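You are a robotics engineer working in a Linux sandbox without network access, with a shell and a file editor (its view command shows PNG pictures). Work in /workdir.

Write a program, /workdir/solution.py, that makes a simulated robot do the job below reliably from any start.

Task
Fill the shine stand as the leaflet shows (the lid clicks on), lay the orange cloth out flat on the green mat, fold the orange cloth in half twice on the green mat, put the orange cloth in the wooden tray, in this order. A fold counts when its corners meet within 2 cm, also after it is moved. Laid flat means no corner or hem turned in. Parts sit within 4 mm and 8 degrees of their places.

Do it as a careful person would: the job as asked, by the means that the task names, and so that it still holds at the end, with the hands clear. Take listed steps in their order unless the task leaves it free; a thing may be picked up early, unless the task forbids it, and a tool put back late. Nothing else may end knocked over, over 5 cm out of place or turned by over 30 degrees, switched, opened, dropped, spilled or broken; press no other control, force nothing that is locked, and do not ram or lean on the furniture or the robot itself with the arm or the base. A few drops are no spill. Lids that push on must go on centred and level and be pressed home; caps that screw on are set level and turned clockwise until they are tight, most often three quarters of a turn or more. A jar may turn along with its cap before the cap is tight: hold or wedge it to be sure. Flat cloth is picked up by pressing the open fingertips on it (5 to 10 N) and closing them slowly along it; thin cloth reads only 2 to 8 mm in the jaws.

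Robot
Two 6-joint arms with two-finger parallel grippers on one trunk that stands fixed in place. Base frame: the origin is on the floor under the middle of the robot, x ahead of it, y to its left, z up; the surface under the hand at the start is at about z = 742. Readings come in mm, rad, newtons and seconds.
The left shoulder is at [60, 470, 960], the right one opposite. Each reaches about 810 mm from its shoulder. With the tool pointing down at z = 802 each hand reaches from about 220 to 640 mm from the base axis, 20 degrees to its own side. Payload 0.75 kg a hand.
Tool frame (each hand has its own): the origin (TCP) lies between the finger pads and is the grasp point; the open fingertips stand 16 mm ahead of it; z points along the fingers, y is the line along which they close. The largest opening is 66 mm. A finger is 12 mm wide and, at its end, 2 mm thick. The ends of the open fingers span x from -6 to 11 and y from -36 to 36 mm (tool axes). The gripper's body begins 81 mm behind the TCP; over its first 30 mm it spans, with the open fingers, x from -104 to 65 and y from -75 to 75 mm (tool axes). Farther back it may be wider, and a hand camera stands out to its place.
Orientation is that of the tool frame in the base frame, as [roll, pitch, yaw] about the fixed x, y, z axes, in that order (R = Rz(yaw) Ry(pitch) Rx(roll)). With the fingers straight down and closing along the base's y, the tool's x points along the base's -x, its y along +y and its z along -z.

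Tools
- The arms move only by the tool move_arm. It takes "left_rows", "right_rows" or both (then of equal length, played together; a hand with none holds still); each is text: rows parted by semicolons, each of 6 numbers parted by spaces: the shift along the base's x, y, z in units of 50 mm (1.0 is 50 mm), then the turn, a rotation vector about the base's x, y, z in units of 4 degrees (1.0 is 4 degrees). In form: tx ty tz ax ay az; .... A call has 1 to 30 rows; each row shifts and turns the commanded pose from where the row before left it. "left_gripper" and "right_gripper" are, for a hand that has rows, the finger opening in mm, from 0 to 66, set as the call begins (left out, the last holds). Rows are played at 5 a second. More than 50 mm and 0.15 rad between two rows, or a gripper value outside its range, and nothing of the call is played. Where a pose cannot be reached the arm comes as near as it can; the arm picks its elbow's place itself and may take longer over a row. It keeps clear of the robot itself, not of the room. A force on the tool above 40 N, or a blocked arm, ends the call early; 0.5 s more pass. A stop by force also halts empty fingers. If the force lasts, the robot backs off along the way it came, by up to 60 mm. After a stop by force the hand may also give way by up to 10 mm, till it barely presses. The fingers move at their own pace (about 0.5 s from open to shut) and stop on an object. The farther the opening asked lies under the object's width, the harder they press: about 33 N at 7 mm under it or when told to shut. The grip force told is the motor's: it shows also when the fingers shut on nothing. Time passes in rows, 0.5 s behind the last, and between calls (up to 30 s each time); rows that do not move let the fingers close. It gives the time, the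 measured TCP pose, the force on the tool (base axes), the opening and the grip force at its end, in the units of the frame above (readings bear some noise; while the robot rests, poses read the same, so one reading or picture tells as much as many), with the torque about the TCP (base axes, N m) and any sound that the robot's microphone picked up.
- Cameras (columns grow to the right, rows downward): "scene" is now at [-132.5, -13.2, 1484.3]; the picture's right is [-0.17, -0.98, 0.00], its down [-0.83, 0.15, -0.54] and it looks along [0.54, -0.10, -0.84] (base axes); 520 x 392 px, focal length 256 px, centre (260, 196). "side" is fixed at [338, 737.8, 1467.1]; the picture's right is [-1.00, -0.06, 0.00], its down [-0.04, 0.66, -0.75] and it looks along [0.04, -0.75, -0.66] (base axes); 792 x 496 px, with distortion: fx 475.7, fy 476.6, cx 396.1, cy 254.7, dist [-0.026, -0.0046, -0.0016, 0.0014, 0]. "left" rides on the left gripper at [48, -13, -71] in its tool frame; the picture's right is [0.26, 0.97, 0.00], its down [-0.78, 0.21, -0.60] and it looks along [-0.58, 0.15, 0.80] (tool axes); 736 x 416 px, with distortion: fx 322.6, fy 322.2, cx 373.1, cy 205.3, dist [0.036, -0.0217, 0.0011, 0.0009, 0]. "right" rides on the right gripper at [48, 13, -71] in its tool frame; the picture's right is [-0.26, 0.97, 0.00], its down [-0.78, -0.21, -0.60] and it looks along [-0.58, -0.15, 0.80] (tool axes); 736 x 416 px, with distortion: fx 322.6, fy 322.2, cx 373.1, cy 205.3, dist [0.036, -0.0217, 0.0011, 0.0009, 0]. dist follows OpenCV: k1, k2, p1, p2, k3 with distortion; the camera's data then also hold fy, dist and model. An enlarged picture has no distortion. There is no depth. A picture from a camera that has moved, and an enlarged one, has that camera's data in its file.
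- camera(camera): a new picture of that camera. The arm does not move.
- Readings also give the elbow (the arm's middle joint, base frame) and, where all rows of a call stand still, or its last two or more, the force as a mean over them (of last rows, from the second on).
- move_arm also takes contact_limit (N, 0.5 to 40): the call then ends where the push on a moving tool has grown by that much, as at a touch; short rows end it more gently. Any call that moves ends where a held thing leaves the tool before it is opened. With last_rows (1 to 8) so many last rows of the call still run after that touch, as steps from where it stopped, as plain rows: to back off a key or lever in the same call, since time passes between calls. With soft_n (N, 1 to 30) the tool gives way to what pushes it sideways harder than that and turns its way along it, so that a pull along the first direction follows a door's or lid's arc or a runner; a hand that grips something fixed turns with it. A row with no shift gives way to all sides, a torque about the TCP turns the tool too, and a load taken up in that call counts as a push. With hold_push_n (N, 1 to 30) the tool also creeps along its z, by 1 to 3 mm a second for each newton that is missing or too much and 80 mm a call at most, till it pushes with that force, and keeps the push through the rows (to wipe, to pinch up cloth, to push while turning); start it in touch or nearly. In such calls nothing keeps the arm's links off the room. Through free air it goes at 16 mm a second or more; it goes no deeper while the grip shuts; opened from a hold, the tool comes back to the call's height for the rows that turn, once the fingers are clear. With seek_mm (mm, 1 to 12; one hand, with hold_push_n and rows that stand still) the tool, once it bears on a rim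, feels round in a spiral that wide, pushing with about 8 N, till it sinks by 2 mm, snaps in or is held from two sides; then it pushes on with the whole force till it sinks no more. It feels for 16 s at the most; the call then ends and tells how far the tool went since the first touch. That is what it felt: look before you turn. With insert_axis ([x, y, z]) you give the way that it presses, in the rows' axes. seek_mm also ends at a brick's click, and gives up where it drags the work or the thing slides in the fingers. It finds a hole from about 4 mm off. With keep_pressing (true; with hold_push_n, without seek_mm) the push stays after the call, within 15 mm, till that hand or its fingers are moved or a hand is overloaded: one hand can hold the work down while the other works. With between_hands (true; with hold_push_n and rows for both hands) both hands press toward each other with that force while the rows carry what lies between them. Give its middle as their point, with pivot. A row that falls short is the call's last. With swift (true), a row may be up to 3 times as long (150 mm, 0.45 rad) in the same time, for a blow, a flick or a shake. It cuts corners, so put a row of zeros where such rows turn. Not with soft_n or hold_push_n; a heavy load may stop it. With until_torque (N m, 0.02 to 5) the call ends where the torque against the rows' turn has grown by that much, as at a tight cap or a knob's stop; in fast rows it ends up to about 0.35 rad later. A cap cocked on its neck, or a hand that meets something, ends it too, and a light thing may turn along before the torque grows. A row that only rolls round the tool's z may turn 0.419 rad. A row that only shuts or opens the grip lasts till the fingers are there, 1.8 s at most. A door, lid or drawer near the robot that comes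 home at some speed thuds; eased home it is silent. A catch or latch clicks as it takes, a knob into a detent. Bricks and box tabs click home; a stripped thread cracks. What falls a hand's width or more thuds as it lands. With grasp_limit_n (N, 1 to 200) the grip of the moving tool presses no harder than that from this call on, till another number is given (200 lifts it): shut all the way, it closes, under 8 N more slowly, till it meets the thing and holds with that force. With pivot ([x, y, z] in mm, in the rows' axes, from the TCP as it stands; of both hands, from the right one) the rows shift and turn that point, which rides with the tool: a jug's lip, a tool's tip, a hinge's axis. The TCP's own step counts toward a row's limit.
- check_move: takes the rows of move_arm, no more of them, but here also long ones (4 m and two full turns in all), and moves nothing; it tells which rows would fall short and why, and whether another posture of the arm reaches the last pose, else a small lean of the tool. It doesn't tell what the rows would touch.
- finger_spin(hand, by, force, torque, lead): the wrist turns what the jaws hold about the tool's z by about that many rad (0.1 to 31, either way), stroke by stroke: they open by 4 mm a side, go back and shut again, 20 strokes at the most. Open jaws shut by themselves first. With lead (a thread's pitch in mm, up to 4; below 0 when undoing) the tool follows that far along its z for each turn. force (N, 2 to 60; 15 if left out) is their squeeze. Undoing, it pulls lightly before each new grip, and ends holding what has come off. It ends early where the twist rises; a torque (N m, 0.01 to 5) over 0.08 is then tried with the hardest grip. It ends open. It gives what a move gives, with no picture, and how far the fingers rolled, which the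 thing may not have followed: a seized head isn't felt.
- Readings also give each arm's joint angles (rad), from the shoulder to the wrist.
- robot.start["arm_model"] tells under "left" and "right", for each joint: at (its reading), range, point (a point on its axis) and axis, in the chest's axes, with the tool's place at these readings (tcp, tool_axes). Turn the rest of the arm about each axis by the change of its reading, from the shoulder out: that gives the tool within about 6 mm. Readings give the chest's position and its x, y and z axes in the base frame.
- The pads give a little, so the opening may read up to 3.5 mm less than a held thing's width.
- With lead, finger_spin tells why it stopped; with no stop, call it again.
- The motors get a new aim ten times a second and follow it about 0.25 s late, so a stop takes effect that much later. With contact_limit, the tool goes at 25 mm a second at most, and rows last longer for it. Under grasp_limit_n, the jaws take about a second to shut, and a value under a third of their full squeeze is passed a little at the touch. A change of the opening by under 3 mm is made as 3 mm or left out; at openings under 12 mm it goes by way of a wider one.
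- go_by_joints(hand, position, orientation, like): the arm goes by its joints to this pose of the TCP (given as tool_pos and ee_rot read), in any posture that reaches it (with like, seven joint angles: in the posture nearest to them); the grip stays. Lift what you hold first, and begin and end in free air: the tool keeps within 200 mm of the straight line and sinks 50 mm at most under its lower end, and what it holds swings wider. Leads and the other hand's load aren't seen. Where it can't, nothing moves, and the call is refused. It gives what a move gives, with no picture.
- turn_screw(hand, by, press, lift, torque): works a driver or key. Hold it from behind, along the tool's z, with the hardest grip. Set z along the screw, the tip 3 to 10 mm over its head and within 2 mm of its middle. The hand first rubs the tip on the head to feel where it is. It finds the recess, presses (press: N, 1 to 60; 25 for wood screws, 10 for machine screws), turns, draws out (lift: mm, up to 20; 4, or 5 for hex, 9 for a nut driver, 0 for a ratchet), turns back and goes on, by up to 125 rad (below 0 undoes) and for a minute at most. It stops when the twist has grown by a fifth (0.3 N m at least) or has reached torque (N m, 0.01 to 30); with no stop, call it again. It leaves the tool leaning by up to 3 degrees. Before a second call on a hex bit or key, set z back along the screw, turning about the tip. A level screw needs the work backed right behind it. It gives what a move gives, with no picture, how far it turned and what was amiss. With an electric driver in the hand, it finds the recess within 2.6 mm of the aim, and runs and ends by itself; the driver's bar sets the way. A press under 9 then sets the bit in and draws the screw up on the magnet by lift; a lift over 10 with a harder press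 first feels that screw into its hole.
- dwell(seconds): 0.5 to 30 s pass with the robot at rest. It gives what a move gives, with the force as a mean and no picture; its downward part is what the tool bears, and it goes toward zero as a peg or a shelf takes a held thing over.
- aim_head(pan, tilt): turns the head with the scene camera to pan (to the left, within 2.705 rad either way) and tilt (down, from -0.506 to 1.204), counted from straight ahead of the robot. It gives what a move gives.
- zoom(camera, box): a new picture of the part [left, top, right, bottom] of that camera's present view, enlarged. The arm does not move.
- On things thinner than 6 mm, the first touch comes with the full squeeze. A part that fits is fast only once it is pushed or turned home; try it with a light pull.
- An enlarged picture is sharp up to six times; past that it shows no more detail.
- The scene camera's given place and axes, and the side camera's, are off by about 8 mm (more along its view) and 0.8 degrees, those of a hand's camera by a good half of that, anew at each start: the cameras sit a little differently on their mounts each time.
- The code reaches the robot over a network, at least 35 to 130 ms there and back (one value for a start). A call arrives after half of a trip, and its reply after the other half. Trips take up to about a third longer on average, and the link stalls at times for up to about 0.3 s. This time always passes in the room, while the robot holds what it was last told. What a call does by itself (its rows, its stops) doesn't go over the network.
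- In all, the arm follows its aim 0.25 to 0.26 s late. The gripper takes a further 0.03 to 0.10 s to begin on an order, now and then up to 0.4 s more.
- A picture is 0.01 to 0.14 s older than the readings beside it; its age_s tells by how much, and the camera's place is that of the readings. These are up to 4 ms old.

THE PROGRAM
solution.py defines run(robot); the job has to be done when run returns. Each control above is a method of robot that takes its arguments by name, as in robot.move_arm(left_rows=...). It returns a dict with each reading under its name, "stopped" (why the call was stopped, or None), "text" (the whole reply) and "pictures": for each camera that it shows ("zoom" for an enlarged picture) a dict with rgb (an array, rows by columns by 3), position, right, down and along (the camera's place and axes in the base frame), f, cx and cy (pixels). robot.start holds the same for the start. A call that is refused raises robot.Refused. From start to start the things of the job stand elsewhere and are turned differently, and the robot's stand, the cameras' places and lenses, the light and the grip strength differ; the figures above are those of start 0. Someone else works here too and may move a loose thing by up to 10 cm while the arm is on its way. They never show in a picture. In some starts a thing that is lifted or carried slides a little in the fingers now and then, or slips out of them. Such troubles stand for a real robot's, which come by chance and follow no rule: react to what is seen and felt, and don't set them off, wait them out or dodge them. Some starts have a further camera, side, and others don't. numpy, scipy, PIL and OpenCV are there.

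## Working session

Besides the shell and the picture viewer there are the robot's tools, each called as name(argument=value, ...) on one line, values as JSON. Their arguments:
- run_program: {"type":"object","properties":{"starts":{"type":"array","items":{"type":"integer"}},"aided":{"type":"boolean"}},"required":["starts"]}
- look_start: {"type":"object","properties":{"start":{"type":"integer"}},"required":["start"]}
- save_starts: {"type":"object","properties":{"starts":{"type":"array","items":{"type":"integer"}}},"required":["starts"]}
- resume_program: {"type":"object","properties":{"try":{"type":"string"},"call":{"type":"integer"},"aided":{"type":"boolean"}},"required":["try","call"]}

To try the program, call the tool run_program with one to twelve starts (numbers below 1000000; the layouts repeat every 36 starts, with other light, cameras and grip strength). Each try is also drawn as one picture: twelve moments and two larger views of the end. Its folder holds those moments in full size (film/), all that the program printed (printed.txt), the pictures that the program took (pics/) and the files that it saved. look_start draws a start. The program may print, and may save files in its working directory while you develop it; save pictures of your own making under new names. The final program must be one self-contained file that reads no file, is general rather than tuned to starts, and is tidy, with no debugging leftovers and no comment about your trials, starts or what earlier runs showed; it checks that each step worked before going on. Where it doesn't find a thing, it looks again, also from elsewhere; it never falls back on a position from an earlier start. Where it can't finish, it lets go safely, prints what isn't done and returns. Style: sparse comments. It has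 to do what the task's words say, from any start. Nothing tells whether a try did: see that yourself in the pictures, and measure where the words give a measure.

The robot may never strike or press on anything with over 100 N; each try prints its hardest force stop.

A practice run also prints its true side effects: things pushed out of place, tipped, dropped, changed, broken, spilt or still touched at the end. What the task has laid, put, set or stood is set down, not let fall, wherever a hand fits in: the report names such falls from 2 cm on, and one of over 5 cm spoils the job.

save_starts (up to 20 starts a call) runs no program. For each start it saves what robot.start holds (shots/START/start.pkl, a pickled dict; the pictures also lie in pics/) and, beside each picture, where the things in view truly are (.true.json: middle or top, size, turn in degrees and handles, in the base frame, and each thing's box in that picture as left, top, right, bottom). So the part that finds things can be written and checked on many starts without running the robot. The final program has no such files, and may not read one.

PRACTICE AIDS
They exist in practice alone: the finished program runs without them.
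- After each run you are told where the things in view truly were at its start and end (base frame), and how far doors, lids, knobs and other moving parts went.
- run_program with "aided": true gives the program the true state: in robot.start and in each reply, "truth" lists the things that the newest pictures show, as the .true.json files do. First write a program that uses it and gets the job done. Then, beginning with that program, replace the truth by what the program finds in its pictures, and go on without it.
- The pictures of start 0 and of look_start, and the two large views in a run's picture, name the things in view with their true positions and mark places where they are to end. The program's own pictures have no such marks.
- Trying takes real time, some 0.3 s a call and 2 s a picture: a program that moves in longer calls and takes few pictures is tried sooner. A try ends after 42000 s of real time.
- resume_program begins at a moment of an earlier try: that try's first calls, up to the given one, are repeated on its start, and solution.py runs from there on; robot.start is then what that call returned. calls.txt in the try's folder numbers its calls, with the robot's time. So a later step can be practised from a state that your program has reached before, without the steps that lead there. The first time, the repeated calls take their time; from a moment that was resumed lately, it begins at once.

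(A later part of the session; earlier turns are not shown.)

```bash
cd /workdir && cat src/fill.py src/main.py
```

```text
from devlib import *
from calib import *
from things import *
from clear import *

# ---------------------------------------------------------------- filling the stand

POCKET_FLOOR, HOLDER_TOP, LID_SEAT = 8.0, 28.0, 21.0
PAD = np.array([2.5, 0.0, 10.0])
ROBOT_BASE = Solid(Pose([-120, 0, 0]), (300, 700), 0, 870)


class Part:
    """A loose part: where the fingertips take it, and its seat and the rim round that on the stand."""

    def __init__(self, kind, width, tip_z, spot, seat_z, rim_z, foot=TABLE_Z):
        self.kind, self.width, self.tip_z, self.foot = kind, width, tip_z, foot
        self.seat, self.depth = at_height(spot, seat_z), rim_z - seat_z
        self.rise = kind.height - tip_z + 14
        self.pose = self.doubted = None
        half = kind.half + kind.radius
        self.points = (block(np.r_[-half, 0], np.r_[half, kind.height], 10) if kind.period
                       else lathe((kind.radius, 0), (kind.radius, kind.height))[::3])

    @property
    def solid(self):
        return Solid(self.pose, self.kind.half, self.kind.radius, self.pose.p[2] + self.kind.height)

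    def grip(self, yaw, tilt, shift):
        """The tool's pose in the part's frame."""
        axes = rot_z(yaw) @ rot_y(-tilt) @ TOOL_DOWN
        height = self.tip_z + 6 * np.cos(tilt) + 6 * abs(np.sin(tilt))
        return Pose(height * UP + shift * towards(yaw) - axes @ PAD, axes)


class Filling:
    def __init__(self, rig, mat):
        self.rig, self.mat, self.arm = rig, mat, rig.left
        self.tin = Part(TIN, 52, 13, TIN_POCKET, POCKET_FLOOR, STAND_TOP)
        self.lid = Part(LID, 54, 2, TIN_POCKET, POCKET_FLOOR + LID_SEAT, POCKET_FLOOR + TIN.height)
        self.brush = Part(BRUSH, 34, 15, SLOT, POCKET_FLOOR, STAND_TOP)
        self.bottle = Part(BOTTLE, 31, 28, BOTTLE_POCKET, POCKET_FLOOR, STAND_TOP)
        self.dauber = Part(DAUBER, 24, 82, BUSH, POCKET_FLOOR, BUSH_TOP, foot=TABLE_Z + 4)
        self.parts = [self.tin, self.lid, self.brush, self.bottle, self.dauber]
        self.middle = mat.apply([-40, 340, 0])
        self.stand, self.fixed = None, [ROBOT_BASE]

    def solids(self, but=None):
        return self.fixed + [part.solid for part in self.parts if part is not but and part.pose]

    def look(self, point, yaw, distance=190.0):
        """A picture from the hand with point in the clear space beyond the fingertips."""
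        arm = self.arm
        pose = arm.easy_tool(point + distance * UP, yaw)
        for _ in range(4):
            camera = pose @ arm.mount(arm.calibration)
            pose = arm.easy_tool(pose.p + point - camera.apply(distance * unit([0, -0.25, 1])), yaw)
            pose = arm.easy_tool(at_height(pose.p, max(pose.p[2], TABLE_Z + 145)), yaw)
        self.rig.move({arm: [pose]}, grip=66, rest=3)
        return hand_view(self.rig, arm)

    def head_view(self, point, radius):
        view = self.rig.head_view(point, radius)
        hide_arm(view, self.arm)
        return view

    def outlooks(self):
        """Views of the stand's surroundings, each with the half sides of what to search in it."""
        yield self.head_view(self.middle + 20 * UP, 330), (260, 280)
        yield self.head_view(self.middle + 20 * UP, 450), (330, 400)
        for shift in ((-90, -70, 0), (-90, 80, 0), (70, 80, 0), (70, -70, 0)):
            view = self.look(self.middle + shift, self.arm.outward(self.middle + shift), 260)
            self.rig.park(self.arm)
            yield view, (330, 400)

    def locate(self, part, view, half):
        """Finds a loose part on the table or on top of the stand."""
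        pose, support = part.kind.search(view, self.middle, half, part.foot)
        if pose:
            top = view.project(pose.p + part.kind.height * UP)
            raised = view.on_level(top, TABLE_Z + STAND_TOP + part.kind.height)
            if box_distance(self.stand.local(raised), STAND.half, 0) < 0:
                pose, support = part.kind.search(view, raised, (90, 90), TABLE_Z + STAND_TOP)
        log('   ', part.kind.name, round(support, 2), end='')  # DEV
        if support > part.kind.enough:
            part.pose = pose
        return support > part.kind.enough

    def survey(self, first):
        """Looks for the parts from first on."""
        for view, half in self.outlooks():
            found = [self.locate(part, view, half) for part in self.parts[self.parts.index(first):]]
            log()  # DEV
            if found[0]:
                return view
            keep('lost', view)  # DEV
        raise Trouble("the %s was not found" % first.kind.name)

    def find_stand(self):
        for view, half in self.outlooks():
            self.stand, support = STAND.search(view, self.middle, half)
            if support > STAND.enough:
                break
        else:
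            raise Trouble("the shine stand was not found")
        plate = find_plate(view, self.middle, (300, 400))
        self.survey(self.dauber)
        out = self.arm.outward(self.stand.p)
        views = [self.look(self.stand.p + STAND_TOP * UP, out + turn) for turn in (-0.9, 0.4)]
        self.rig.park(self.arm)
        pose, support = STAND.refine(views, self.stand)
        log('stand', round(support, 2), self.mat.local(self.stand.p), self.mat.local(pose.p), round((pose.yaw - self.mat.yaw) * 57, 2))  # DEV
        if support > STAND.enough:
            self.stand = pose
        self.fixed += [Solid(self.stand, STAND.half, 0, TABLE_Z + STAND_TOP),
                       post(self.stand.apply(at_height(BUSH, 0)), 12, TABLE_Z + BUSH_TOP),
                       Solid(Pose(self.dauber.pose.p, self.mat.R), (20, 20), 0, TABLE_Z + HOLDER_TOP + 2)]
        if plate:
            self.fixed += [Solid(*plate, 1, TABLE_Z + 9), Solid(plate[0], plate[1] - 15, 0, TABLE_Z + 28)]

    def goal(self, part):
        if part is self.lid:
            return Pose(self.tin.pose.p + LID_SEAT * UP)
        return self.stand @ Pose(part.seat, rot_z(np.pi / 2))

    def plan(self, part):
        """The grip and the part's pose in its seat that leave the hand most room."""
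        arm, goal, solids = self.arm, self.goal(part), self.solids(part)
        turns = np.radians(np.arange(0, 360, 180 if part.kind.period else 15))
        wide, narrow = hand_points(min(66, part.width + 14)), hand_points(min(66, part.width + 8))

        def merit(tool, points, others):
            if not (arm.can_take(tool) and arm.can_take(tool.shifted(45 * UP))):
                return -np.inf
            q = arm.joints_for(tool)
            strain = 0.5 * q[5] ** 2 + 2 * q[3] ** 2 + 25 * max(0, q[1] - 0.85)
            return min(clearance(tool, others, points), 12) - strain

        best = (-np.inf,)
        for shift in (0, 12, -12) if part.kind.period else (0,):
            for tilt in np.radians([0, 8, -8, 16, -16, 22, -22, 28, -28, 34, -34, 40, -40, 48, 56]):
                grips = [part.grip(turn, tilt, shift) for turn in turns]
                taking = np.array([merit(part.pose @ grip, wide, solids) for grip in grips])
                setting = np.array([merit(goal @ grip, narrow, solids[:1] + solids[2:]) for grip in grips])
                score = (min(taking.max(), setting.max()) + 0.2 * (taking.max() + setting.max())
                         - 8 * abs(tilt) - 0.05 * abs(shift))
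                if score > best[0]:
                    best = score, grips[taking.argmax()], turns[setting.argmax()] - turns[taking.argmax()]
                    chosen = np.round([score, taking.max(), setting.max(), shift, tilt * 57.3])  # DEV
        if best[0] == -np.inf:
            raise Trouble("the %s is out of reach" % part.kind.name)
        log('plan', part.kind.name, chosen)  # DEV
        return best[1], goal @ Pose(np.zeros(3), rot_z(best[2]))

    def travel(self, goal, points, solids, **options):
        """Goes to goal at the lowest height at which points, in the tool's frame, pass over everything."""
        arm = self.arm
        for lift in range(0, 160, 8):
            ends = [Pose(at_height(pose.p, max(arm.aim.p[2], goal.p[2]) + lift), pose.R) for pose in (arm.aim, goal)]
            if min(clearance(pose, solids, points) for pose in arm.line(*ends, 24)) > 9:
                break
        return self.rig.move({arm: ends + [goal]}, step=30, rest=3, **options)

    def withdraw(self, rise):
        arm = self.arm
        top = at_height(arm.aim.p, max(arm.aim.p[2] + rise + 10, TABLE_Z + 160))
        if not self.rig.move({arm: [arm.aim.shifted(rise * UP), arm.easy_tool(top, arm.aim.yaw), arm.home]}, free=False):
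            self.rig.move({arm: [arm.easy_tool(top, arm.aim.yaw), arm.home]})

    def holds(self, part):
        return abs(self.arm.opening - part.width) < 5

    def take(self, part):
        """Grips the part; returns the grip and the part's pose in its seat, or None."""
        rig, arm = self.rig, self.arm
        overview = self.survey(part)
        grip, goal = self.plan(part)
        expected, opening = part.pose, min(66, part.width + 14)
        if not self.travel((expected @ grip).shifted(part.rise * UP), hand_points(66), self.solids(), grip=66):
            return None
        view = hand_view(rig, arm)
        turn = 0.03 if part.kind.period else 0
        pose, support = fit_pose([view], part.kind.pieces, expected, [1, 1, 1, 0, 0, turn])
        log('  near', round(support, 2), pose.p - expected.p, ptruth(rig, self.mat, part.kind, pose))  # DEV
        keep(part.kind.name + ' near', view, pose)  # DEV
        if support < 0.45 or norm(expected.twist_to(pose) * [1, 1, 1, 0, 0, 60]) > 5:
            # It has been moved, or it lies askew: that shows if it is found in the same place again.
            again = part.doubted is not None and norm(part.doubted - expected.p) < 3
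            part.doubted = expected.p
            if not again:
                return None
            pose, support = fit_pose([view, overview], part.kind.pieces, expected, [5, 5, 5, 0.15, 0.15, 3 * turn],
                                     (12, 8, 5, 3, 1.5))
            log('  askew', round(support, 2), expected.twist_to(pose) * S6, ptruth(rig, self.mat, part.kind, pose))  # DEV
        if support > 0.45:
            part.pose = pose
        tool = part.pose @ grip
        rig.move({arm: [tool.shifted((part.rise - 8) * UP)]}, grip=opening)
        rig.settle({arm: tool.shifted((part.rise - 9) * UP)}, 1.5, 2)
        if rig.move({arm: [tool]}, step=8, rest=1) and arm.pose.p[2] < tool.p[2] + 4:
            rig.move({arm: [tool]}, grip=0, grasp_limit_n=25, free=False)
            st(rig, '  shut', arm)  # DEV
            if self.holds(part):
                grip = part.pose.inverse() @ arm.pose
                return grip.shifted(-grip.R[:, 1] * (grip.p @ grip.R[:, 1])), goal
            rig.move({arm: [tool]}, grip=opening, free=False)
        return None

    def in_hand(self, part, grip):
        """Where the tool is on the held part, as the hand and the head see it."""
        arm = self.arm
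        middle = arm.pose.apply(grip.local(part.kind.height / 2 * UP))
        views = [hand_view(self.rig, arm), self.head_view(middle, 140)]
        local = [view.placed(arm.pose.inverse() @ view.pose) for view in views]
        pieces = [(grip.local(points), tint) for points, tint in part.kind.pieces]
        slip, support = max((fit_pose(local, pieces, Pose(np.zeros(3)), [3, 0.5, 2, 0.005, 0.06, 0.005], reaches, PAD)
                             for reaches in ((3, 1.5, 0.8), (6, 3, 1.5, 0.8), (14, 9, 6, 3, 1.5, 0.8))),
                            key=lambda fit: fit[1])
        log('  in hand', round(support, 2), slip.apply(PAD) - PAD, np.degrees(rotvec(slip.R)), ptruth(self.rig, self.mat, part.kind, arm.pose @ slip @ grip.inverse()))  # DEV
        keep(part.kind.name + ' held', views, arm.pose, grip, slip)  # DEV
        return grip @ slip.inverse() if support > 0.3 else grip

    def insert(self, tool, depth):
        """Lowers the held part by depth past a rim, stirring where it catches."""
        rig, arm = self.rig, self.arm
        tool = tool.shifted(-0.8 * towards(arm.outward(tool.p)))
        rig.move({arm: [tool.shifted((depth + 4) * UP)]}, step=5, rest=1)
        rig.settle({arm: tool.shifted((depth + 3) * UP)}, 1.0, 2)
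        height, radii = depth, [3.5, 2.5, 2.5, 1.5]
        ways = np.r_[circle(np.zeros(3), 1, 12)[0], np.zeros((1, 3))]
        for _ in range(8):
            level = tool.shifted((height - 4.5 if height > max(depth - 7, 3) else -1.5) * UP)
            rig.move({arm: [level]}, step=2.5, rest=1, free=False)
            height = arm.pose.p[2] - tool.p[2]
            st(rig, '  down %.1f' % height, arm)  # DEV
            if height < 2.5 or not radii or arm.opening < 5:
                break
            if arm.pose.p[2] > level.p[2] + 2:
                radius = radii.pop()
                rig.play({arm: [arm.straining(tool.shifted(height * UP + radius * way), 2.5 * way - 4.5 * UP)
                                for way in ways]}, free=False)
                height = arm.pose.p[2] - tool.p[2]
                st(rig, '  stir', arm)  # DEV
        return height < 2.5 and arm.opening > 5

    def carry(self, part, grip, goal, depth):
        """Brings the held part into a seat of that depth; returns the last grip and whether it sank home."""
        rig, arm = self.rig, self.arm
        rig.move({arm: [arm.aim.shifted((36 if part is self.dauber else 12) * UP)]}, step=8, free=False)
        for _ in range(4):
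            points = np.r_[hand_points(part.width), grip.local(part.points)]
            if self.holds(part):
                self.travel((goal @ grip).shifted((depth + 12) * UP), points, self.solids(part))
            if not self.holds(part):
                break
            grip = self.in_hand(part, grip)
            if self.insert(goal @ grip, depth):
                return grip, True
            peek(rig, goal.p + 25 * UP, 90)  # DEV
        return grip, False

    def press_lid(self, snaps):
        """Presses on the lid with the shut fingertips until it clicks."""
        rig, arm = self.rig, self.arm
        top = self.lid.pose.p + LID.height * UP
        tool = arm.easy_tool(top, arm.outward(top))
        tool = tool.shifted(-tool.R @ FINGERTIP)
        rig.move({arm: [tool.shifted(12 * UP)]}, grip=0, rest=3)
        rig.move({arm: [tool.shifted(1.5 * UP)]}, step=3, free=False)
        for force in (8, 16, 23, 29, 34, 38):
            if not rig.move({arm: [arm.aim]}, rows=3, rest=1, push=-force * UP) or rig.snaps > snaps:
                break
        st(rig, '  pressed %d' % force, arm)  # DEV
        rig.move({arm: [tool.shifted(3 * UP), tool.shifted(25 * UP)]}, rows=3, free=False)
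        rig.move({arm: [arm.aim]}, grip=66, rest=2, free=False)

    def sits(self, part, goal, views):
        """Whether the pictures show the part in its seat."""
        if part is self.dauber:
            pose, support = fit_pose(views, DAUBER.pieces[:1], goal, [0, 0, 1.5, 0.05, 0.05, 0], (9, 5, 3, 1.5))
        else:
            pose, support = fit_pose(views, part.kind.pieces, goal, [1.5, 1.5, 1.5, 0.02, 0.02, 0.02 * bool(part.kind.period)])
        middle = part.kind.height / 2 * UP
        log('  placed', round(support, 2), pose.apply(middle) - goal.apply(middle), goal.twist_to(pose)[3:] * 57, ptruth(self.rig, self.mat, part.kind, goal))  # DEV
        keep(part.kind.name + ' placed', views, pose)  # DEV
        part.pose = Pose(at_height(pose.apply(middle), goal.p[2]), goal.R)
        return support > 0.3 and norm(pose.apply(middle) - goal.apply(middle)) < 4.5 and norm(goal.twist_to(pose)[3:]) < 0.09

    def put(self, part):
        rig, arm = self.rig, self.arm
        taken = self.take(part)
        if not taken:
            self.withdraw(part.rise)
            return False
        (grip, goal), snaps = taken, rig.snaps
        grip, home = self.carry(part, grip, goal, part.depth)
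        if self.holds(part) and not home:
            self.carry(part, grip, part.pose, TABLE_Z + HOLDER_TOP - part.foot if part is self.dauber else 3)
        if self.holds(part):
            rig.move({arm: [arm.pose]}, rows=2, push=-2 * UP)
            rig.move({arm: [arm.aim]}, grip=min(66, part.width + 10), free=False)
        rig.move({arm: [arm.aim.shifted(part.rise * UP)]}, step=12, rest=3, free=False)
        if home and part is self.lid:
            part.pose = goal
            self.press_lid(snaps)
            home = rig.snaps > snaps
        view = hand_view(rig, arm)
        self.withdraw(20)
        return home and self.sits(part, goal, [view, self.head_view(goal.p + 30 * UP, 140)])

    def fill(self):
        self.find_stand()
        for part in self.parts:
            if not any(self.put(part) for _ in range(5)):
                raise Trouble("the %s could not be set in its place" % part.kind.name)
        log('ALL FILLED'); snap(self.rig, 'stand', self.stand.p + 30 * UP, 200); checkpoint(self.rig, self.mat, 'filled')  # DEV
from fill import *
from cloth import *

# ---------------------------------------------------------------- the job

def get_ready(rig):
    """Finds the mat and calibrates the cameras and the hands on it."""
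    for arm in rig.arms:
        rig.jump(arm, arm.home)
    mat = find_mat(rig)
    calibrate_hands(rig, mat)
    rig.park()
    return recentre(rig, mat)


def run(robot):
    robot = Proxy(robot)  # DEV
    rig = Rig(robot)
    to_do = ["fill the shine stand", "lay the cloth flat and fold it twice", "put the cloth in the tray"]
    try:
        mat = get_ready(rig)
        TM.append(np.array(robot.truth['green mat']['top'])); side_init(rig)  # DEV
        folding = Folding(rig, mat)
        for step in (Filling(rig, mat).fill, folding.fold, folding.put_away):
            step()
            to_do.pop(0)
        print("The job is done.")
        log('DONE')  # DEV
    except (Trouble, robot.Refused) as trouble:
        print("Stopped: %s. Not done: %s." % (trouble, "; ".join(to_do)))
        log('TROUBLE', trouble)  # DEV
        let_go(rig)
```

```bash
cd /workdir
cut -c1-220 runs/072_start7/log.txt | head -120; cat runs/072_start7/printed.txt | tail
```

```text
left 7 7 [0.17, 0.13, 0.21, 0.23, 0.16, 0.18, 0.29] [-1.0, -0.5, 1.5, 0.6, -0.2, 0.3, -0.9, 0.4, 2.2, 1.1, 0.6, 0.6, 0.1, -0.2, 0.8] 58 0.39
right 7 7 [0.15, 0.14, 0.18, 0.33, 0.14, 0.4, 0.11] [0.0, -0.5, 0.8, 0.9, 0.4, 0.3, -0.4, -0.1, -0.1, -0.2, -0.3, -1.0, 1.4, -0.3, 0.5] 64 0.22
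    dauber 0.73
stand 0.82 [ 25.5 325.2  -2. ] [ 25.4 325.6  -2. ] -0.03
    wax tin 1.0    tin lid 0.98    brush 0.98    bottle 0.99    dauber 0.73
plan wax tin [15. 12. 12.  0. -8.]
  near 1.0 [-0.7  0.8  0. ] TRUE -0.1 -1.0 -0.5 t0
  shut 43 l -1.3 2.5 -3.1 F-1 2 2 o51.1
  in hand 1.0 [ 0.4  0.1 -0.7] [0.  1.2 0.1] TRUE 0.7 -0.1 0.4 t0
  down 4.7 51 l -0.1 0.2 -0.8 F1 -1 1 o51.1
  down 0.4 52 l -0.7 0.5 0.2 F0 0 5 o51.1
  placed 0.85 [-1.1  0.9  0. ] [0.8 1.6 0. ] TRUE -1.1 0.3 -0.5 t0
    tin lid 0.99    brush 0.98    bottle 1.0    dauber 0.73
plan tin lid [  4.   7.   5.   0. -22.]
  near 0.91 [ 0.   1.  -0.2] TRUE 0.0 -0.4 0.2 t0
  shut 65 l 0.7 -1.2 0.5 F-1 2 3 o53.0
  in hand 0.79 [ 0.3  0.1 -0.3] [ 0.2 -0.2  0.1] TRUE -0.0 -0.3 -0.0 t0
  down 2.9 73 l 0.9 -0.6 -0.6 F3 -1 2 o53.0
  down 0.9 74 l 0.5 -0.7 2.4 F1 -1 9 o53.0
TEXT 81 heard: snap
  pressed 16 81 l -0.5 1.3 -1.0 F2 0 20 o0.2
  placed 0.83 [-0.  -0.4  0.1] [ 0.8  0.1 -0. ] TRUE 0.1 -0.7 0.0 t0
    brush 0.98    bottle 1.0    dauber 0.71
plan brush [14. 12. 10. 12.  0.]
  near 1.0 [-0.1  1.6  0.6] TRUE 0.5 -0.9 -0.6 t0
  shut 93 l 0.2 1.2 -0.6 F-3 3 4 o34.0
  in hand 0.91 [ 0.2 -0.4 -0.5] [ 5.7  0.2 -0.3] TRUE 1.0 -0.1 -0.6 t1
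  down 10.4 101 l -0.1 -1.0 4.9 F-2 0 11 o34.0
  stir 102 l 0.2 -0.8 1.2 F7 -6 -3 o34.0
  down 2.1 103 l -0.9 0.5 0.6 F-5 4 3 o34.0
  placed 0.87 [-1.7  1.   0.2] [0.1 5.8 0. ] TRUE -1.0 0.4 0.0 t0
    brush 0.81    bottle 1.0    dauber 0.72
plan brush [14. 10. 10. 12.  0.]
  near 0.78 [  9.1  -6.9 -11.4] TRUE -0.4 11.3 1.4 t0
    brush 0.81    bottle 1.0    dauber 0.71
plan brush [14. 10. 10. 12.  0.]
  near 0.75 [  9.   -6.7 -10.9] TRUE -0.3 11.2 0.9 t0
  askew 1.0 [  8.4   4.9 -11.   -0.6   1.8  -0.4] TRUE -0.1 -0.6 1.0 t0
  shut 121 l -0.5 0.9 -1.2 F-3 2 1 o34.2
  in hand 0.91 [ 0.1 -0.2 -1.1] [ 0.2  1.2 -0.3] TRUE 0.6 -0.5 -0.7 t2
  down 9.3 129 l 1.7 -0.7 3.8 F0 0 7 o34.2
  stir 130 l 1.9 -1.3 0.7 F10 -7 -4 o34.0
  down 0.4 131 l 0.3 -0.3 0.3 F-4 3 4 o34.0
  placed 0.85 [-1.1  0.6  0.6] [ 0.2  5.7 -0.3] TRUE -0.0 -0.6 0.0 t0
    brush 0.82    bottle 1.0    dauber 0.73
plan brush [14. 11. 10. 12.  0.]
  near 0.77 [  9.2  -7.2 -11.3] TRUE -0.4 11.5 1.3 t0
  askew 1.0 [  8.8   4.7 -11.3  -0.7   0.9  -0.4] TRUE -0.3 -0.7 1.3 t0
  shut 145 l -1.4 0.8 -2.6 F-3 4 0 o34.0
  in hand 0.91 [ 0.  -0.5 -2. ] [ 4.1  1.  -0.9] TRUE 0.5 -0.3 -0.4 t2
  down 10.7 153 l 3.5 -2.6 5.2 F-1 0 10 o34.0
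  stir 154 l 0.8 -1.1 0.7 F9 -6 -4 o34.0
  down 1.6 155 l -0.7 -0.8 0.2 F-8 5 1 o34.0
  placed 0.85 [-1.7 -0.1  0.4] [ 0.1  5.4 -0.1] TRUE -1.0 -0.6 0.0 t0
    brush 0.82    bottle 1.0    dauber 0.73
plan brush [12. 10. 10. 12. -8.]
  near 0.37 [ 5.1 -2.8  0.4] TRUE 3.3 4.7 -10.4 t0
  askew 1.0 [  8.6   1.7 -11.   -0.3   1.1  -0.1] TRUE -0.4 0.1 1.0 t0
  shut 169 l -0.4 2.2 0.1 F-4 3 3 o34.4
  in hand 0.89 [ 1.4 -0.2 -1. ] [3.7 0.9 0.2] TRUE 0.8 -0.2 -0.8 t1
  down 9.5 177 l 1.5 -0.4 4.0 F-1 1 4 o34.0
  stir 178 l 1.0 -1.1 0.6 F8 -8 -3 o34.0
  down 1.2 179 l -0.2 -0.1 1.0 F-8 6 4 o34.0
  placed 0.86 [-1.6  0.6  0.2] [0.  5.4 0.2] TRUE -1.0 -0.6 0.0 t0
TROUBLE the brush could not be set in its place
Stopped: the brush could not be set in its place. Not done: fill the shine stand; lay the cloth flat and fold it twice; put the cloth in the tray.
```

```bash
cd /workdir && grep -n -A100 'ALL FILLED' runs/072_start12/log.txt | cut -c1-260 | head -100; ls runs/072_start12
```

```text
54:ALL FILLED
55-state filled at call 158
56-still 1422 6
57-shut 168 l 4.0 1.7 -0.1 F3 -5 12 o2.2 r 1.2 0.4 -0.0 F1 2 12 o2.2
58-lift 169 l 2.9 -4.3 10.3 F3 -7 -2 o2.2 r 0.9 -0.2 -1.1 F-1 0 -4 o2.2
59-NOTE flat0 FL,FR,NR,NL [[139,192,2],[166,-98,1],[-175,-151,1],[-205,142,4]] seen 
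60-RESULT flat 0.99 [291,345,295,348]
61-state flat0 at call 178
62-still 1868 13
63-is_flat [299,352,289,353] [2,2,2,2] [83,86,96,82] 0 1.014
64-NOTE flat FL,FR,NR,NL [[139,191,2],[167,-98,1],[-183,-151,1],[-209,144,1]] seen 
65-RESULT flat 1.0 [290,354,296,351]
66-state flat at call 188
67-is_flat [299,352,289,353] [2,2,2,2] [83,86,96,82] 0 1.014
68-still 1871 11
69-shut 195 l 1.4 1.0 0.0 F-1 3 10 o2.2 r -0.6 0.9 0.3 F-1 -1 13 o2.2
70-lift 196 l -1.0 0.3 -1.8 F0 -2 -3 o2.2 r 1.5 3.8 1.1 F-2 0 -3 o2.2
71-NOTE lay1 FL,FR,NR,NL [[-52,166,1],[-58,-125,1],[182,-145,147],[181,146,148]] seen [[-52,166],[-57,-125]]
72-is_folded [310,175,304,180] 24
73-NOTE bad1 FL,FR,NR,NL [[-209,216,1],[-206,-78,1],[-202,-91,2],[-202,205,6]] seen 
74-SAY fold_once the corners of the first fold do not meet
75-still 1023 2
76-shut 217 l -0.7 0.8 -0.2 F-2 4 10 o4.2 r 0.1 0.9 -0.0 F1 0 12 o5.0
77-lift 218 l -0.2 -2.3 2.1 F0 -2 -2 o2.2 r 1.2 2.3 -0.1 F-1 0 -3 o1.9
78-NOTE flat0 FL,FR,NR,NL [[105,194,1],[125,-96,1],[-164,-147,10],[-194,137,1]] seen 
79-RESULT flat 0.85 [291,294,286,304]
80-state flat0 at call 227
81-SAY flatten the cloth does not lie flat
82-still 1730 32
83-shut 237 l -0.5 1.5 -0.1 F1 -3 12 o3.5 r 0.6 0.1 0.3 F2 1 10 o2.7
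84-lift 238 l 1.2 -0.5 2.3 F2 -4 -3 o3.4 r 1.0 -0.3 0.2 F0 0 -2 o2.7
85-NOTE flat0 FL,FR,NR,NL [[87,199,1],[113,-93,1],[-156,-139,1],[-202,141,1]] seen 
86-RESULT flat 0.86 [293,273,284,295]
87-state flat0 at call 247
88-SAY flatten the cloth does not lie flat
89-still 1442 21
90-shut 258 l -5.2 -1.9 0.2 F-1 0 11 o5.1 r 0.4 -0.4 0.2 F1 1 12 o3.5
91-lift 259 l -1.3 -0.8 0.3 F0 -1 -2 o4.3 r 0.5 -0.3 0.6 F-1 0 -3 o3.0
92-NOTE flat0 FL,FR,NR,NL [[81,187,1],[64,-97,1],[-150,-133,11],[-199,140,8]] seen 
93-RESULT flat 0.8 [285,217,277,284]
94-state flat0 at call 268
95-SAY flatten the cloth does not lie flat
96-TROUBLE the cloth could not be folded neatly
calls.txt
filled.pkl
film
film.png
flat.pkl
flat0.pkl
k01 wax tin near.pkl
k02 wax tin held.pkl
k03 wax tin placed.pkl
k04 tin lid near.pkl
k05 tin lid held.pkl
k06 tin lid placed.pkl
k07 brush near.pkl
k08 brush held.pkl
k09 brush placed.pkl
k10 bottle near.pkl
k11 bottle held.pkl
k12 bottle placed.pkl
k13 dauber near.pkl
k14 dauber held.pkl
k15 dauber placed.pkl
k16 flat0.pkl
k17 flat.pkl
k18 lay1.pkl
k19 bad1.pkl
k20 flat0.pkl
k21 flat0.pkl
k22 flat0.pkl
log.txt
pics
printed.txt
solution.py
v_bad1.png
v_flat.png
v_flat0.png
v_lay1.png
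v_stand.png
```

```bash
cd /workdir && cat src/clothvis.py; cat src/things.py
```

```text
from core import *
from calib import *

# ---------------------------------------------------------------- seeing the cloth

CLOTH_WIDTH, CLOTH_LENGTH = 290.0, 350.0


def chroma(rgb):
    logs = np.log(blur(rgb, 0.8) + 8)
    return logs[..., :2] - logs[..., 1:]


def cloth_mask(view, mat):
    """Orange on the mat, and where it goes on past the mat's edge."""
    pixels = np.stack(np.meshgrid(*map(np.arange, view.size)), -1)
    beyond = np.abs(mat.local(view.on_level(pixels, MAT_Z))[..., :2]).max(-1) - MAT_HALF
    tint = chroma(view.rgb)
    red, light = tint[..., 0], blur(view.rgb[..., 0], 0.8)
    sure = cv2.erode(largest_blob((beyond < -4) & (red > 0.2) & (tint[..., 1] > 0.25)), disc(3)) > 0
    if sure.sum() < 200:
        return None
    cloth, bright = np.median(red[sure]), np.median(light[sure])
    rim = (beyond > 4) & (beyond < 14) & (light > 0.4 * bright)
    wood = np.percentile(red[rim], 40) if rim.any() else 0.4 * cloth
    green = (beyond < -4) & (red < -0.2)
    dull = np.median(light[green]) if green.any() else 0.3 * bright
    on_mat = (beyond < -1.5) & (red > 0.08) & ((light > (bright + dull) / 2) | (red > 0.6 * cloth))
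    off_mat = (beyond < 90) & (red > 0.3 * wood + 0.7 * cloth) & (light > 0.75 * bright)
    mask = cv2.morphologyEx((on_mat | off_mat).astype(np.uint8), cv2.MORPH_OPEN, disc(1))
    labels = cv2.connectedComponents(mask)[1]
    return ndimage.binary_fill_holes(labels == np.bincount(labels[sure & (mask > 0)]).argmax())


def even_outline(view, mask, z):
    """The mask's outline at height z, anticlockwise, a point to the millimetre."""
    points = view.on_level(ndimage.gaussian_filter1d(outline(mask), 0.8, axis=0, mode="wrap"), z)
    if cv2.contourArea(points[:, :2].astype(np.float32), True) < 0:
        points = points[::-1]
    points = np.r_[points, points[:1]]
    run = np.r_[0, np.cumsum(norm(np.diff(points, axis=0)))]
    return np.stack([np.interp(np.arange(0, run[-1]), run, column) for column in points.T], -1)


class Corner:
    """A corner of an outline, from straight lines fitted to either side of it."""

    def __init__(self, edge, index, span=32):
        self.index = index
        lines, self.kink = [], 0.0
        for side in (-1, 1):
            points = edge[(index + side * np.arange(5, 55)) % len(edge), :2]
            self.kink = max(self.kink, np.ptp(points @ np.linalg.svd(points - points.mean(0))[2][1]))
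            points = edge[(index + side * np.arange(6, span)) % len(edge), :2]
            direction = np.linalg.svd(points - points.mean(0))[2][0]
            lines.append((points.mean(0), direction * np.sign(direction @ (points[-1] - points[0]))))
        (a, u), (b, v) = lines
        self.angle = np.arccos(np.clip(u @ v, -1, 1))
        self.inward = heading(u + v)
        meet = a + u * np.linalg.lstsq(np.c_[u, -v], b - a, rcond=None)[0][0]
        self.p = at_height(meet if norm(meet - edge[index, :2]) < 7 else edge[index], MAT_Z)
        self.bluntness = norm(meet - edge[index, :2])


class ClothShape:
    def __init__(self, view, mask, z=MAT_Z + 2):
        self.view, self.mask = view, mask
        self.edge = edge = even_outline(view, mask, z)
        flat = edge[:, :2].astype(np.float32)
        self.area = cv2.contourArea(flat)
        moments = cv2.moments(flat)
        self.centre = np.array([moments["m10"] / moments["m00"], moments["m01"] / moments["m00"], MAT_Z])
        before, after = unit(edge - np.roll(edge, 16, 0)), unit(np.roll(edge, -16, 0) - edge)
        turn = np.arctan2(np.cross(before, after)[:, 2], (before * after).sum(1))
        sharp = (turn == ndimage.maximum_filter1d(turn, 31, mode="wrap")) & (turn > 0.8)
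        self.corners = [Corner(edge, index) for index in np.flatnonzero(sharp)]

    def box(self):
        """The smallest box round the cloth: its pose, turned least from the base's axes, and its sides."""
        centre, size, angle = cv2.minAreaRect(self.edge[:, :2].astype(np.float32))
        yaw = wrap(np.radians(angle), np.pi / 2)
        swapped = abs(np.sin(np.radians(angle) - yaw)) > 0.5
        return Pose(at_height(centre, MAT_Z), rot_z(yaw)), np.array(size[::-1] if swapped else size)

    def corner_toward(self, frame, way):
        return Corner(self.edge, (frame.local(self.edge)[:, :2] @ way).argmax())

    def square_corner(self, frame, way):
        """The corner toward way, from the edges' run a little farther off, where no crease stands up."""
        rough = Pose(self.corner_toward(frame, way).p, frame.R)
        x, y = (rough.local(self.edge)[:, :2] * way).T
        end, hem = (abs(y + 60) < 20) & (x > -35), (abs(x + 30) < 12) & (y > -25)
        if min(end.sum(), hem.sum()) < 10:
            return rough
        return rough @ Pose([way[0] * np.median(x[end]), way[1] * np.median(y[hem]), 0])

    def extremes(self):
        """The outermost corners: near left, near right, far right, far left."""
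        return [self.corner_toward(self.box()[0], way) for way in ((-1, 1), (-1, -1), (1, -1), (1, 1))]

    def edge_at(self, frame, x):
        """The outline's point at x on the frame's +y side."""
        local = frame.local(self.edge)
        return at_height(frame.apply([x, (local[:, 1] - 9 * np.maximum(np.abs(local[:, 0] - x) - 5, 0)).max(), 0]), MAT_Z)

    def sides(self):
        """The lengths of the near, right, far and left side."""
        points = np.array([corner.p for corner in self.extremes()])
        return norm(points - np.roll(points, -1, 0))

    def creases(self, margin):
        """The area of the dark lines that tucks and edges make more than margin inside the outline."""
        scale, light = self.view.scale(self.centre), blur(self.view.rgb[..., 0], 0.7)
        dark = light < 0.7 * cv2.morphologyEx(light, cv2.MORPH_CLOSE, disc(4 * scale))
        return cv2.erode(self.mask.astype(np.uint8), disc(margin * scale))[dark].sum() / scale ** 2

    def measures(self, long, short, leeway):
        """Whether it is about a rectangle of that size."""
        size = np.sort(self.box()[1])
        return np.abs(size - [short, long]).max() < leeway and self.area > 0.8 * size.prod()

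    def is_flat(self):
        log('is_flat', I(self.sides()), I([c.kink for c in self.extremes()]), I([c.angle * 57.3 for c in self.extremes()]), int(self.creases(4)), round(self.area / 290 / 350, 3))  # DEV
        return (self.area > 0.97 * CLOTH_WIDTH * CLOTH_LENGTH and self.creases(4) < 15
                and (self.sides() > [CLOTH_WIDTH - 10, CLOTH_LENGTH - 11] * 2).all()
                and all(corner.kink < 6.5 and 1.2 < corner.angle < 1.85 for corner in self.extremes()))

    def is_folded_once(self):
        log('is_folded', I(self.sides()), int(self.creases(4)))  # DEV
        return self.creases(4) < 17 and np.abs(self.sides() - [CLOTH_WIDTH + 6, CLOTH_LENGTH / 2 + 3] * 2).max() < 19

    def still_in(self, view, mat):
        """Whether a new picture, in which the arms may hide much, has the outline in the same place."""
        outward = np.cross(unit(np.roll(self.edge, -6, 0) - np.roll(self.edge, 6, 0)), UP)
        points = np.array([self.edge - 4 * outward, self.edge + 4 * outward])
        points = points[:, np.abs(mat.local(points[1])[:, :2]).max(1) < MAT_HALF - 3]
        red = sample(chroma(view.rgb), view.project(points))[..., 0] * [[1], [-1]]
        log('still', (red > 0.25).sum(), (red < -0.25).sum())  # DEV
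        return (red < -0.25).sum() < 25 + 0.05 * (red > 0.25).sum()


def see_cloth(rig, mat, point=None, radius=330, height=2):
    for _ in range(2):
        view = rig.head_view(mat.p - [25, 0, 0] if point is None else point, radius)
        mask = cloth_mask(view, mat)
        if mask is not None:
            return ClothShape(view, mask, MAT_Z + height)
        point, radius = None, 450
    raise Trouble("the cloth was not found on the mat")


def see_cloth_in_tray(rig, tray, earlier):
    """Finds the cloth against the wood by the tint that it had in an earlier picture."""
    view = rig.head_view(tray.p, 260)
    like = (chroma(view.rgb) > 0.72 * np.median(chroma(earlier.view.rgb)[earlier.mask], 0)).all(2)
    mask = largest_blob(cv2.morphologyEx(like.astype(np.uint8), cv2.MORPH_OPEN, disc(3)))
    if mask.sum() < 500:
        return None
    return ClothShape(view, cv2.fillConvexPoly(mask, cv2.convexHull(np.int32(outline(mask))), 1) > 0, MAT_Z + 8)
from core import *
from calib import *

# ---------------------------------------------------------------- rigid things

# Weights on the logarithms of red, green and blue that tell a piece from what is round it.
DARK, LIGHT, BLUE, YELLOW, RED = np.array([[-0.2, -0.3, -0.3], [0, 0.2, 0.7], [-0.6, 0, 0.6], [0.4, 0.3, -0.7],
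                                           [0.8, -1.1, 0.3]])


def lathe(*rings, at=(0, 0)):
    """Points on circles, each given as (radius, height)."""
    return np.concatenate([circle(at_height(at, z), radius, 48)[0] for radius, z in rings])


def slab(half_x, half_y, low, high, rounding=0.0, at=(0, 0)):
    ball = lathe(*[(np.cos(a), np.sin(a)) for a in np.linspace(-1.5, 1.5, 9)])[::3] if rounding else np.zeros((1, 3))
    corners = [(at[0] + x * (half_x - rounding), at[1] + y * (half_y - rounding), z)
               for x in (-1, 1) for y in (-1, 1) for z in (low + rounding, high - rounding)]
    return np.concatenate([corner + rounding * ball for corner in corners])


def log_colours(rgb):
    return np.log(blur(rgb, 0.7) + 8)


def silhouette(view, pose, pieces):
    """Points, pixels, outward normals and tints along the outlines of convex pieces, the top one first."""
    found, hulls = [], []
    for points, tint in pieces:
        pixels = view.project(pose.apply(points)).astype(np.float32)
        ring = cv2.convexHull(pixels, clockwise=True, returnPoints=False)[:, 0]
        ring = np.r_[ring, ring[0]]
        run = np.r_[0, np.cumsum(norm(np.diff(points[ring], axis=0)))]
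        stops = np.linspace(0, run[-1], int(np.clip(run[-1] / 3, 16, 90)), endpoint=False) + 0.1
        spots, ahead = (np.stack([np.interp(stops + shift, run, column) for column in points[ring].T], -1)
                        for shift in (0, 0.2))
        at, normals = view.across(pose.apply(spots), (ahead - spots) @ pose.R.T)
        keep = view.inside(at, 3) & (sample(view.hidden, at[None])[0] == 0)
        for hull in hulls:
            keep &= [cv2.pointPolygonTest(hull, (float(x), float(y)), True) < -1 for x, y in at]
        hulls.append(pixels[ring])
        found.append((spots[keep], at[keep], normals[keep], np.tile(tint, (keep.sum(), 1))))
    return join(found)


def match_edges(view, colours, pose, pieces, reach):
    """Finds the pieces' outlines within reach mm; also tells how many points were sought."""
    points, pixels, normals, tints = silhouette(view, pose, pieces)
    if len(points) == 0:
        return (points, pixels, normals), 0
    span = np.ceil(max(reach * view.scale(pose.apply(points)).mean(), 2))
    offsets = np.arange(-span, span + 0.1, 0.5)
    slopes = -np.gradient((profiles(colours, pixels, normals, offsets, (-1, 0, 1)) * tints[:, None]).sum(2), axis=1)
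    shift, height = peaks(slopes * (1 - 0.5 * (offsets / span) ** 2), offsets)
    keep = height > 0.018
    return (points[keep], (pixels + shift[:, None] * normals)[keep], normals[keep]), len(points)


def fit_pose(views, pieces, pose, spread, reaches=(6, 3, 1.5, 0.8), pivot=(0, 0, 0)):
    """The pose that fits the pictures best, and the share of the outline that is seen there.

    spread tells how far the pose may shift along, and turn about, its own axes at pivot."""
    colours = [log_colours(view.rgb) for view in views]
    free = np.diag(np.array(spread, float))[np.flatnonzero(spread)]
    x, support = np.zeros(len(free)), 0.0

    def place(x):
        return pose @ Pose(pivot).moved(x @ free) @ Pose(pivot).inverse()

    def errors(x):
        moved = place(x)
        return np.concatenate([misfit(view, moved.apply(points), pixels, normals)
                               for view, (points, pixels, normals) in zip(views, matches)])

    for reach in reaches:
        matches, sought = zip(*[match_edges(*pair, place(x), pieces, reach) for pair in zip(views, colours)])
        if len(errors(x)) < 14:
            return pose, 0.0
        slack = max(0.5, reach * views[0].scale(pose.apply(pivot)) / 4)
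        x = solve(lambda x: np.r_[errors(x), x * 0.5], x, np.full(len(x), 0.1), loss="cauchy", f_scale=slack).x
        support = (np.abs(errors(x)) < 2 * slack).sum() / max(sum(sought), 30)
    return place(x), support


def level_grid(centre, half, z):
    return np.stack(np.mgrid[-half[0]:half[0]:2.0, -half[1]:half[1]:2.0, 0:1], -1)[:, :, 0] + at_height(centre, z)


def shades(view):
    """Red over green, green over blue and brightness, each against the table's wood."""
    logs = log_colours(view.rgb)
    image = np.dstack([logs[..., :2] - logs[..., 1:], logs[..., 1]])
    wood = (np.abs(image[..., :2] - [0.16, 0.4]) < [0.14, 0.2]).all(2) & (view.hidden == 0)
    return image - np.float32(np.median(image[wood], 0) if wood.mean() > 0.05 else [0.15, 0.35, 4.9])


class Patch:
    """A level cut through a thing, and its shade with the leeway of that."""

    def __init__(self, z, half, radius, shade, leeway):
        self.z, self.half, self.radius, self.shade, self.leeway = z, half, radius, shade, leeway

    def scores(self, view, image, grid, yaws):
        pixels = view.project(grid + self.z * UP)
        like = np.exp(-0.5 * norm((image - self.shade) / self.leeway) ** 2) * (view.hidden == 0)
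        plan = sample(like, pixels) * view.inside(pixels)
        size = int(norm(self.half) + self.radius + 10) // 2
        window = 2.0 * np.stack(np.mgrid[-size:size + 1, -size:size + 1], -1)
        scores = []
        for yaw in yaws:
            distance = box_distance(window @ rot_z(yaw)[:2, :2], self.half, self.radius)
            inside, border = distance < 0, (distance > 3) & (distance < 10)
            scores.append(cv2.filter2D(plan, -1, inside / inside.sum() - 0.7 * border / border.sum()))
        return np.maximum(scores, 0)


class Kind:
    """What a thing looks like; its own frame lies in the middle of its foot."""

    def __init__(self, name, half, radius, height, pieces, patches, period=0, enough=0.55):
        self.name, self.half, self.radius, self.height = name, np.array(half, float), radius, height
        self.pieces, self.patches, self.period, self.enough = pieces, patches, np.radians(period), enough

    def refine(self, views, pose):
        reaches = (24, 12, 6, 3, 1.5, 0.8)[0 if self.half.min() > 100 else 2:]
        return fit_pose(views, self.pieces, pose, [6, 6, 0, 0, 0, 0.08 if self.period else 0], reaches)

    def search(self, view, centre, half, foot=TABLE_Z):
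        """The likeliest pose of the thing, standing within half of centre, and its support."""
        grid = level_grid(centre, half, foot)
        yaws = np.radians(np.arange(0, 180, 6)) if self.period else [0.0]
        image = shades(view)
        scores = np.prod([patch.scores(view, image, grid, yaws) for patch in self.patches], 0) ** (1 / len(self.patches))
        top = scores.max(0)
        cells = np.argwhere((top == ndimage.maximum_filter(top, 11)) & (top > max(0.15, 0.5 * top.max())))
        fits = [self.refine([view], Pose(grid[i, j], rot_z(yaws[scores[:, i, j].argmax()] + turn)))
                for i, j in sorted(cells, key=lambda cell: -top[tuple(cell)])[:4]
                for turn in np.arange(0, max(self.period - 0.1, 0.1), np.pi / 2)]
        return max(fits, key=lambda fit: fit[1], default=(None, 0.0))


TIN = Kind("wax tin", (0, 0), 26, 29,
           [(lathe((23.05, 29)), DARK)],
           [Patch(29, (0, 0), 22, (0.07, -0.18, -0.8), (0.08, 0.07, 0.35))], enough=0.62)
LID = Kind("tin lid", (0, 0), 27, 10,
           [(lathe((18.5, 10)), BLUE), (lathe((21.3, 10)), YELLOW), (lathe((27, 9), (27, 5)), BLUE)],
           [Patch(9, (0, 0), 26, (-0.56, -0.92, -0.6), (0.2, 0.2, 0.35))])
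BRUSH = Kind("brush", (52, 14), 3, 30,
             [(slab(54.7, 16.75, 12.5, 30.2, 4), RED)],
             [Patch(24, (51, 13), 3, (0.56, -0.18, -0.65), (0.2, 0.14, 0.5))], period=180)
BOTTLE = Kind("bottle", (0, 0), 16, 70,
              [(lathe((9.6, 69.7), (9.6, 56.3)), DARK), (lathe((9.6, 56.3), (16, 48.3), (16, 31)), LIGHT),
               (lathe((16, 31), (16, 22.5)), DARK), (lathe((16, 22.5), (16, 0)), BLUE)],
              [Patch(64, (0, 0), 10, (-0.14, -0.32, -1.1), (0.1, 0.12, 0.6)),
               Patch(28, (0, 0), 13, (-0.13, -0.27, 0.3), (0.08, 0.1, 0.35))])
DAUBER = Kind("dauber", (0, 0), 13, 106,
              [(lathe((12.8, 104.3), (11, 88.3)), DARK), (lathe((11.4, 88.3), (11.4, 80)), YELLOW),
               (lathe((5.5, 80), (5.5, 2), (4, 0)), YELLOW)],
              [Patch(98, (0, 0), 13, (-0.02, -0.22, -0.9), (0.08, 0.09, 0.55)),
               Patch(12, (18, 18), 1, (-0.33, -0.42, -0.5), (0.12, 0.12, 0.5))], enough=0.48)

STAND_TOP, BUSH_TOP = 18.0, 38.0
TIN_POCKET, BOTTLE_POCKET, SLOT, BUSH = (-24.4, 50.1), (-24.4, -45.0), (35.6, 25.0), (35.5, -66.3)
STAND = Kind("shine stand", (65, 90), 0, STAND_TOP,
             [(lathe((5.6, BUSH_TOP), at=BUSH), DARK), (lathe((12, BUSH_TOP), (12, STAND_TOP), at=BUSH), YELLOW),
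              (lathe((26.9, STAND_TOP), at=TIN_POCKET), DARK), (lathe((16.8, STAND_TOP), at=BOTTLE_POCKET), DARK),
              (slab(15.1, 52.1, STAND_TOP, STAND_TOP, at=SLOT), DARK)]
             + [(lathe((3.6, STAND_TOP), (2.5, STAND_TOP + 1), at=(56.3 * x, 81.2 * y)), BLUE)
                for x in (-1, 1) for y in (-1, 1)] + [(slab(65, 90, 0, STAND_TOP), YELLOW)],
             [Patch(14, (65, 90), 0, (0.12, 0.16, 0), (0.06, 0.08, 0.5))], period=360)
TRAY = Kind("wooden tray", (128, 114), 0, 26,
            [(slab(127, 113, 0, 25.5, 2), 0.5 * DARK + RED)],
            [Patch(16, (128, 114), 0, (0.2, 0, -0.6), (0.1, 0.12, 0.45))], period=180)


def find_plate(view, centre, half):
    """The blue plate of the next job, as a pose and half sides; None if it is not in view."""
    grid = level_grid(centre, half, TABLE_Z + 6)
    pixels = view.project(grid)
    blue = (norm((sample(shades(view), pixels)[..., :2] - [-0.45, -0.66])) < 0.17) & view.inside(pixels)
    blue = cv2.morphologyEx(blue.astype(np.uint8), cv2.MORPH_OPEN, disc(2))
    if blue.sum() < 1500:
        return None
    middle, size, angle = cv2.minAreaRect(grid[largest_blob(blue) > 0][:, :2].astype(np.float32))
    return Pose(at_height(middle, TABLE_Z), rot_z(np.radians(angle))), np.array(size) / 2
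```

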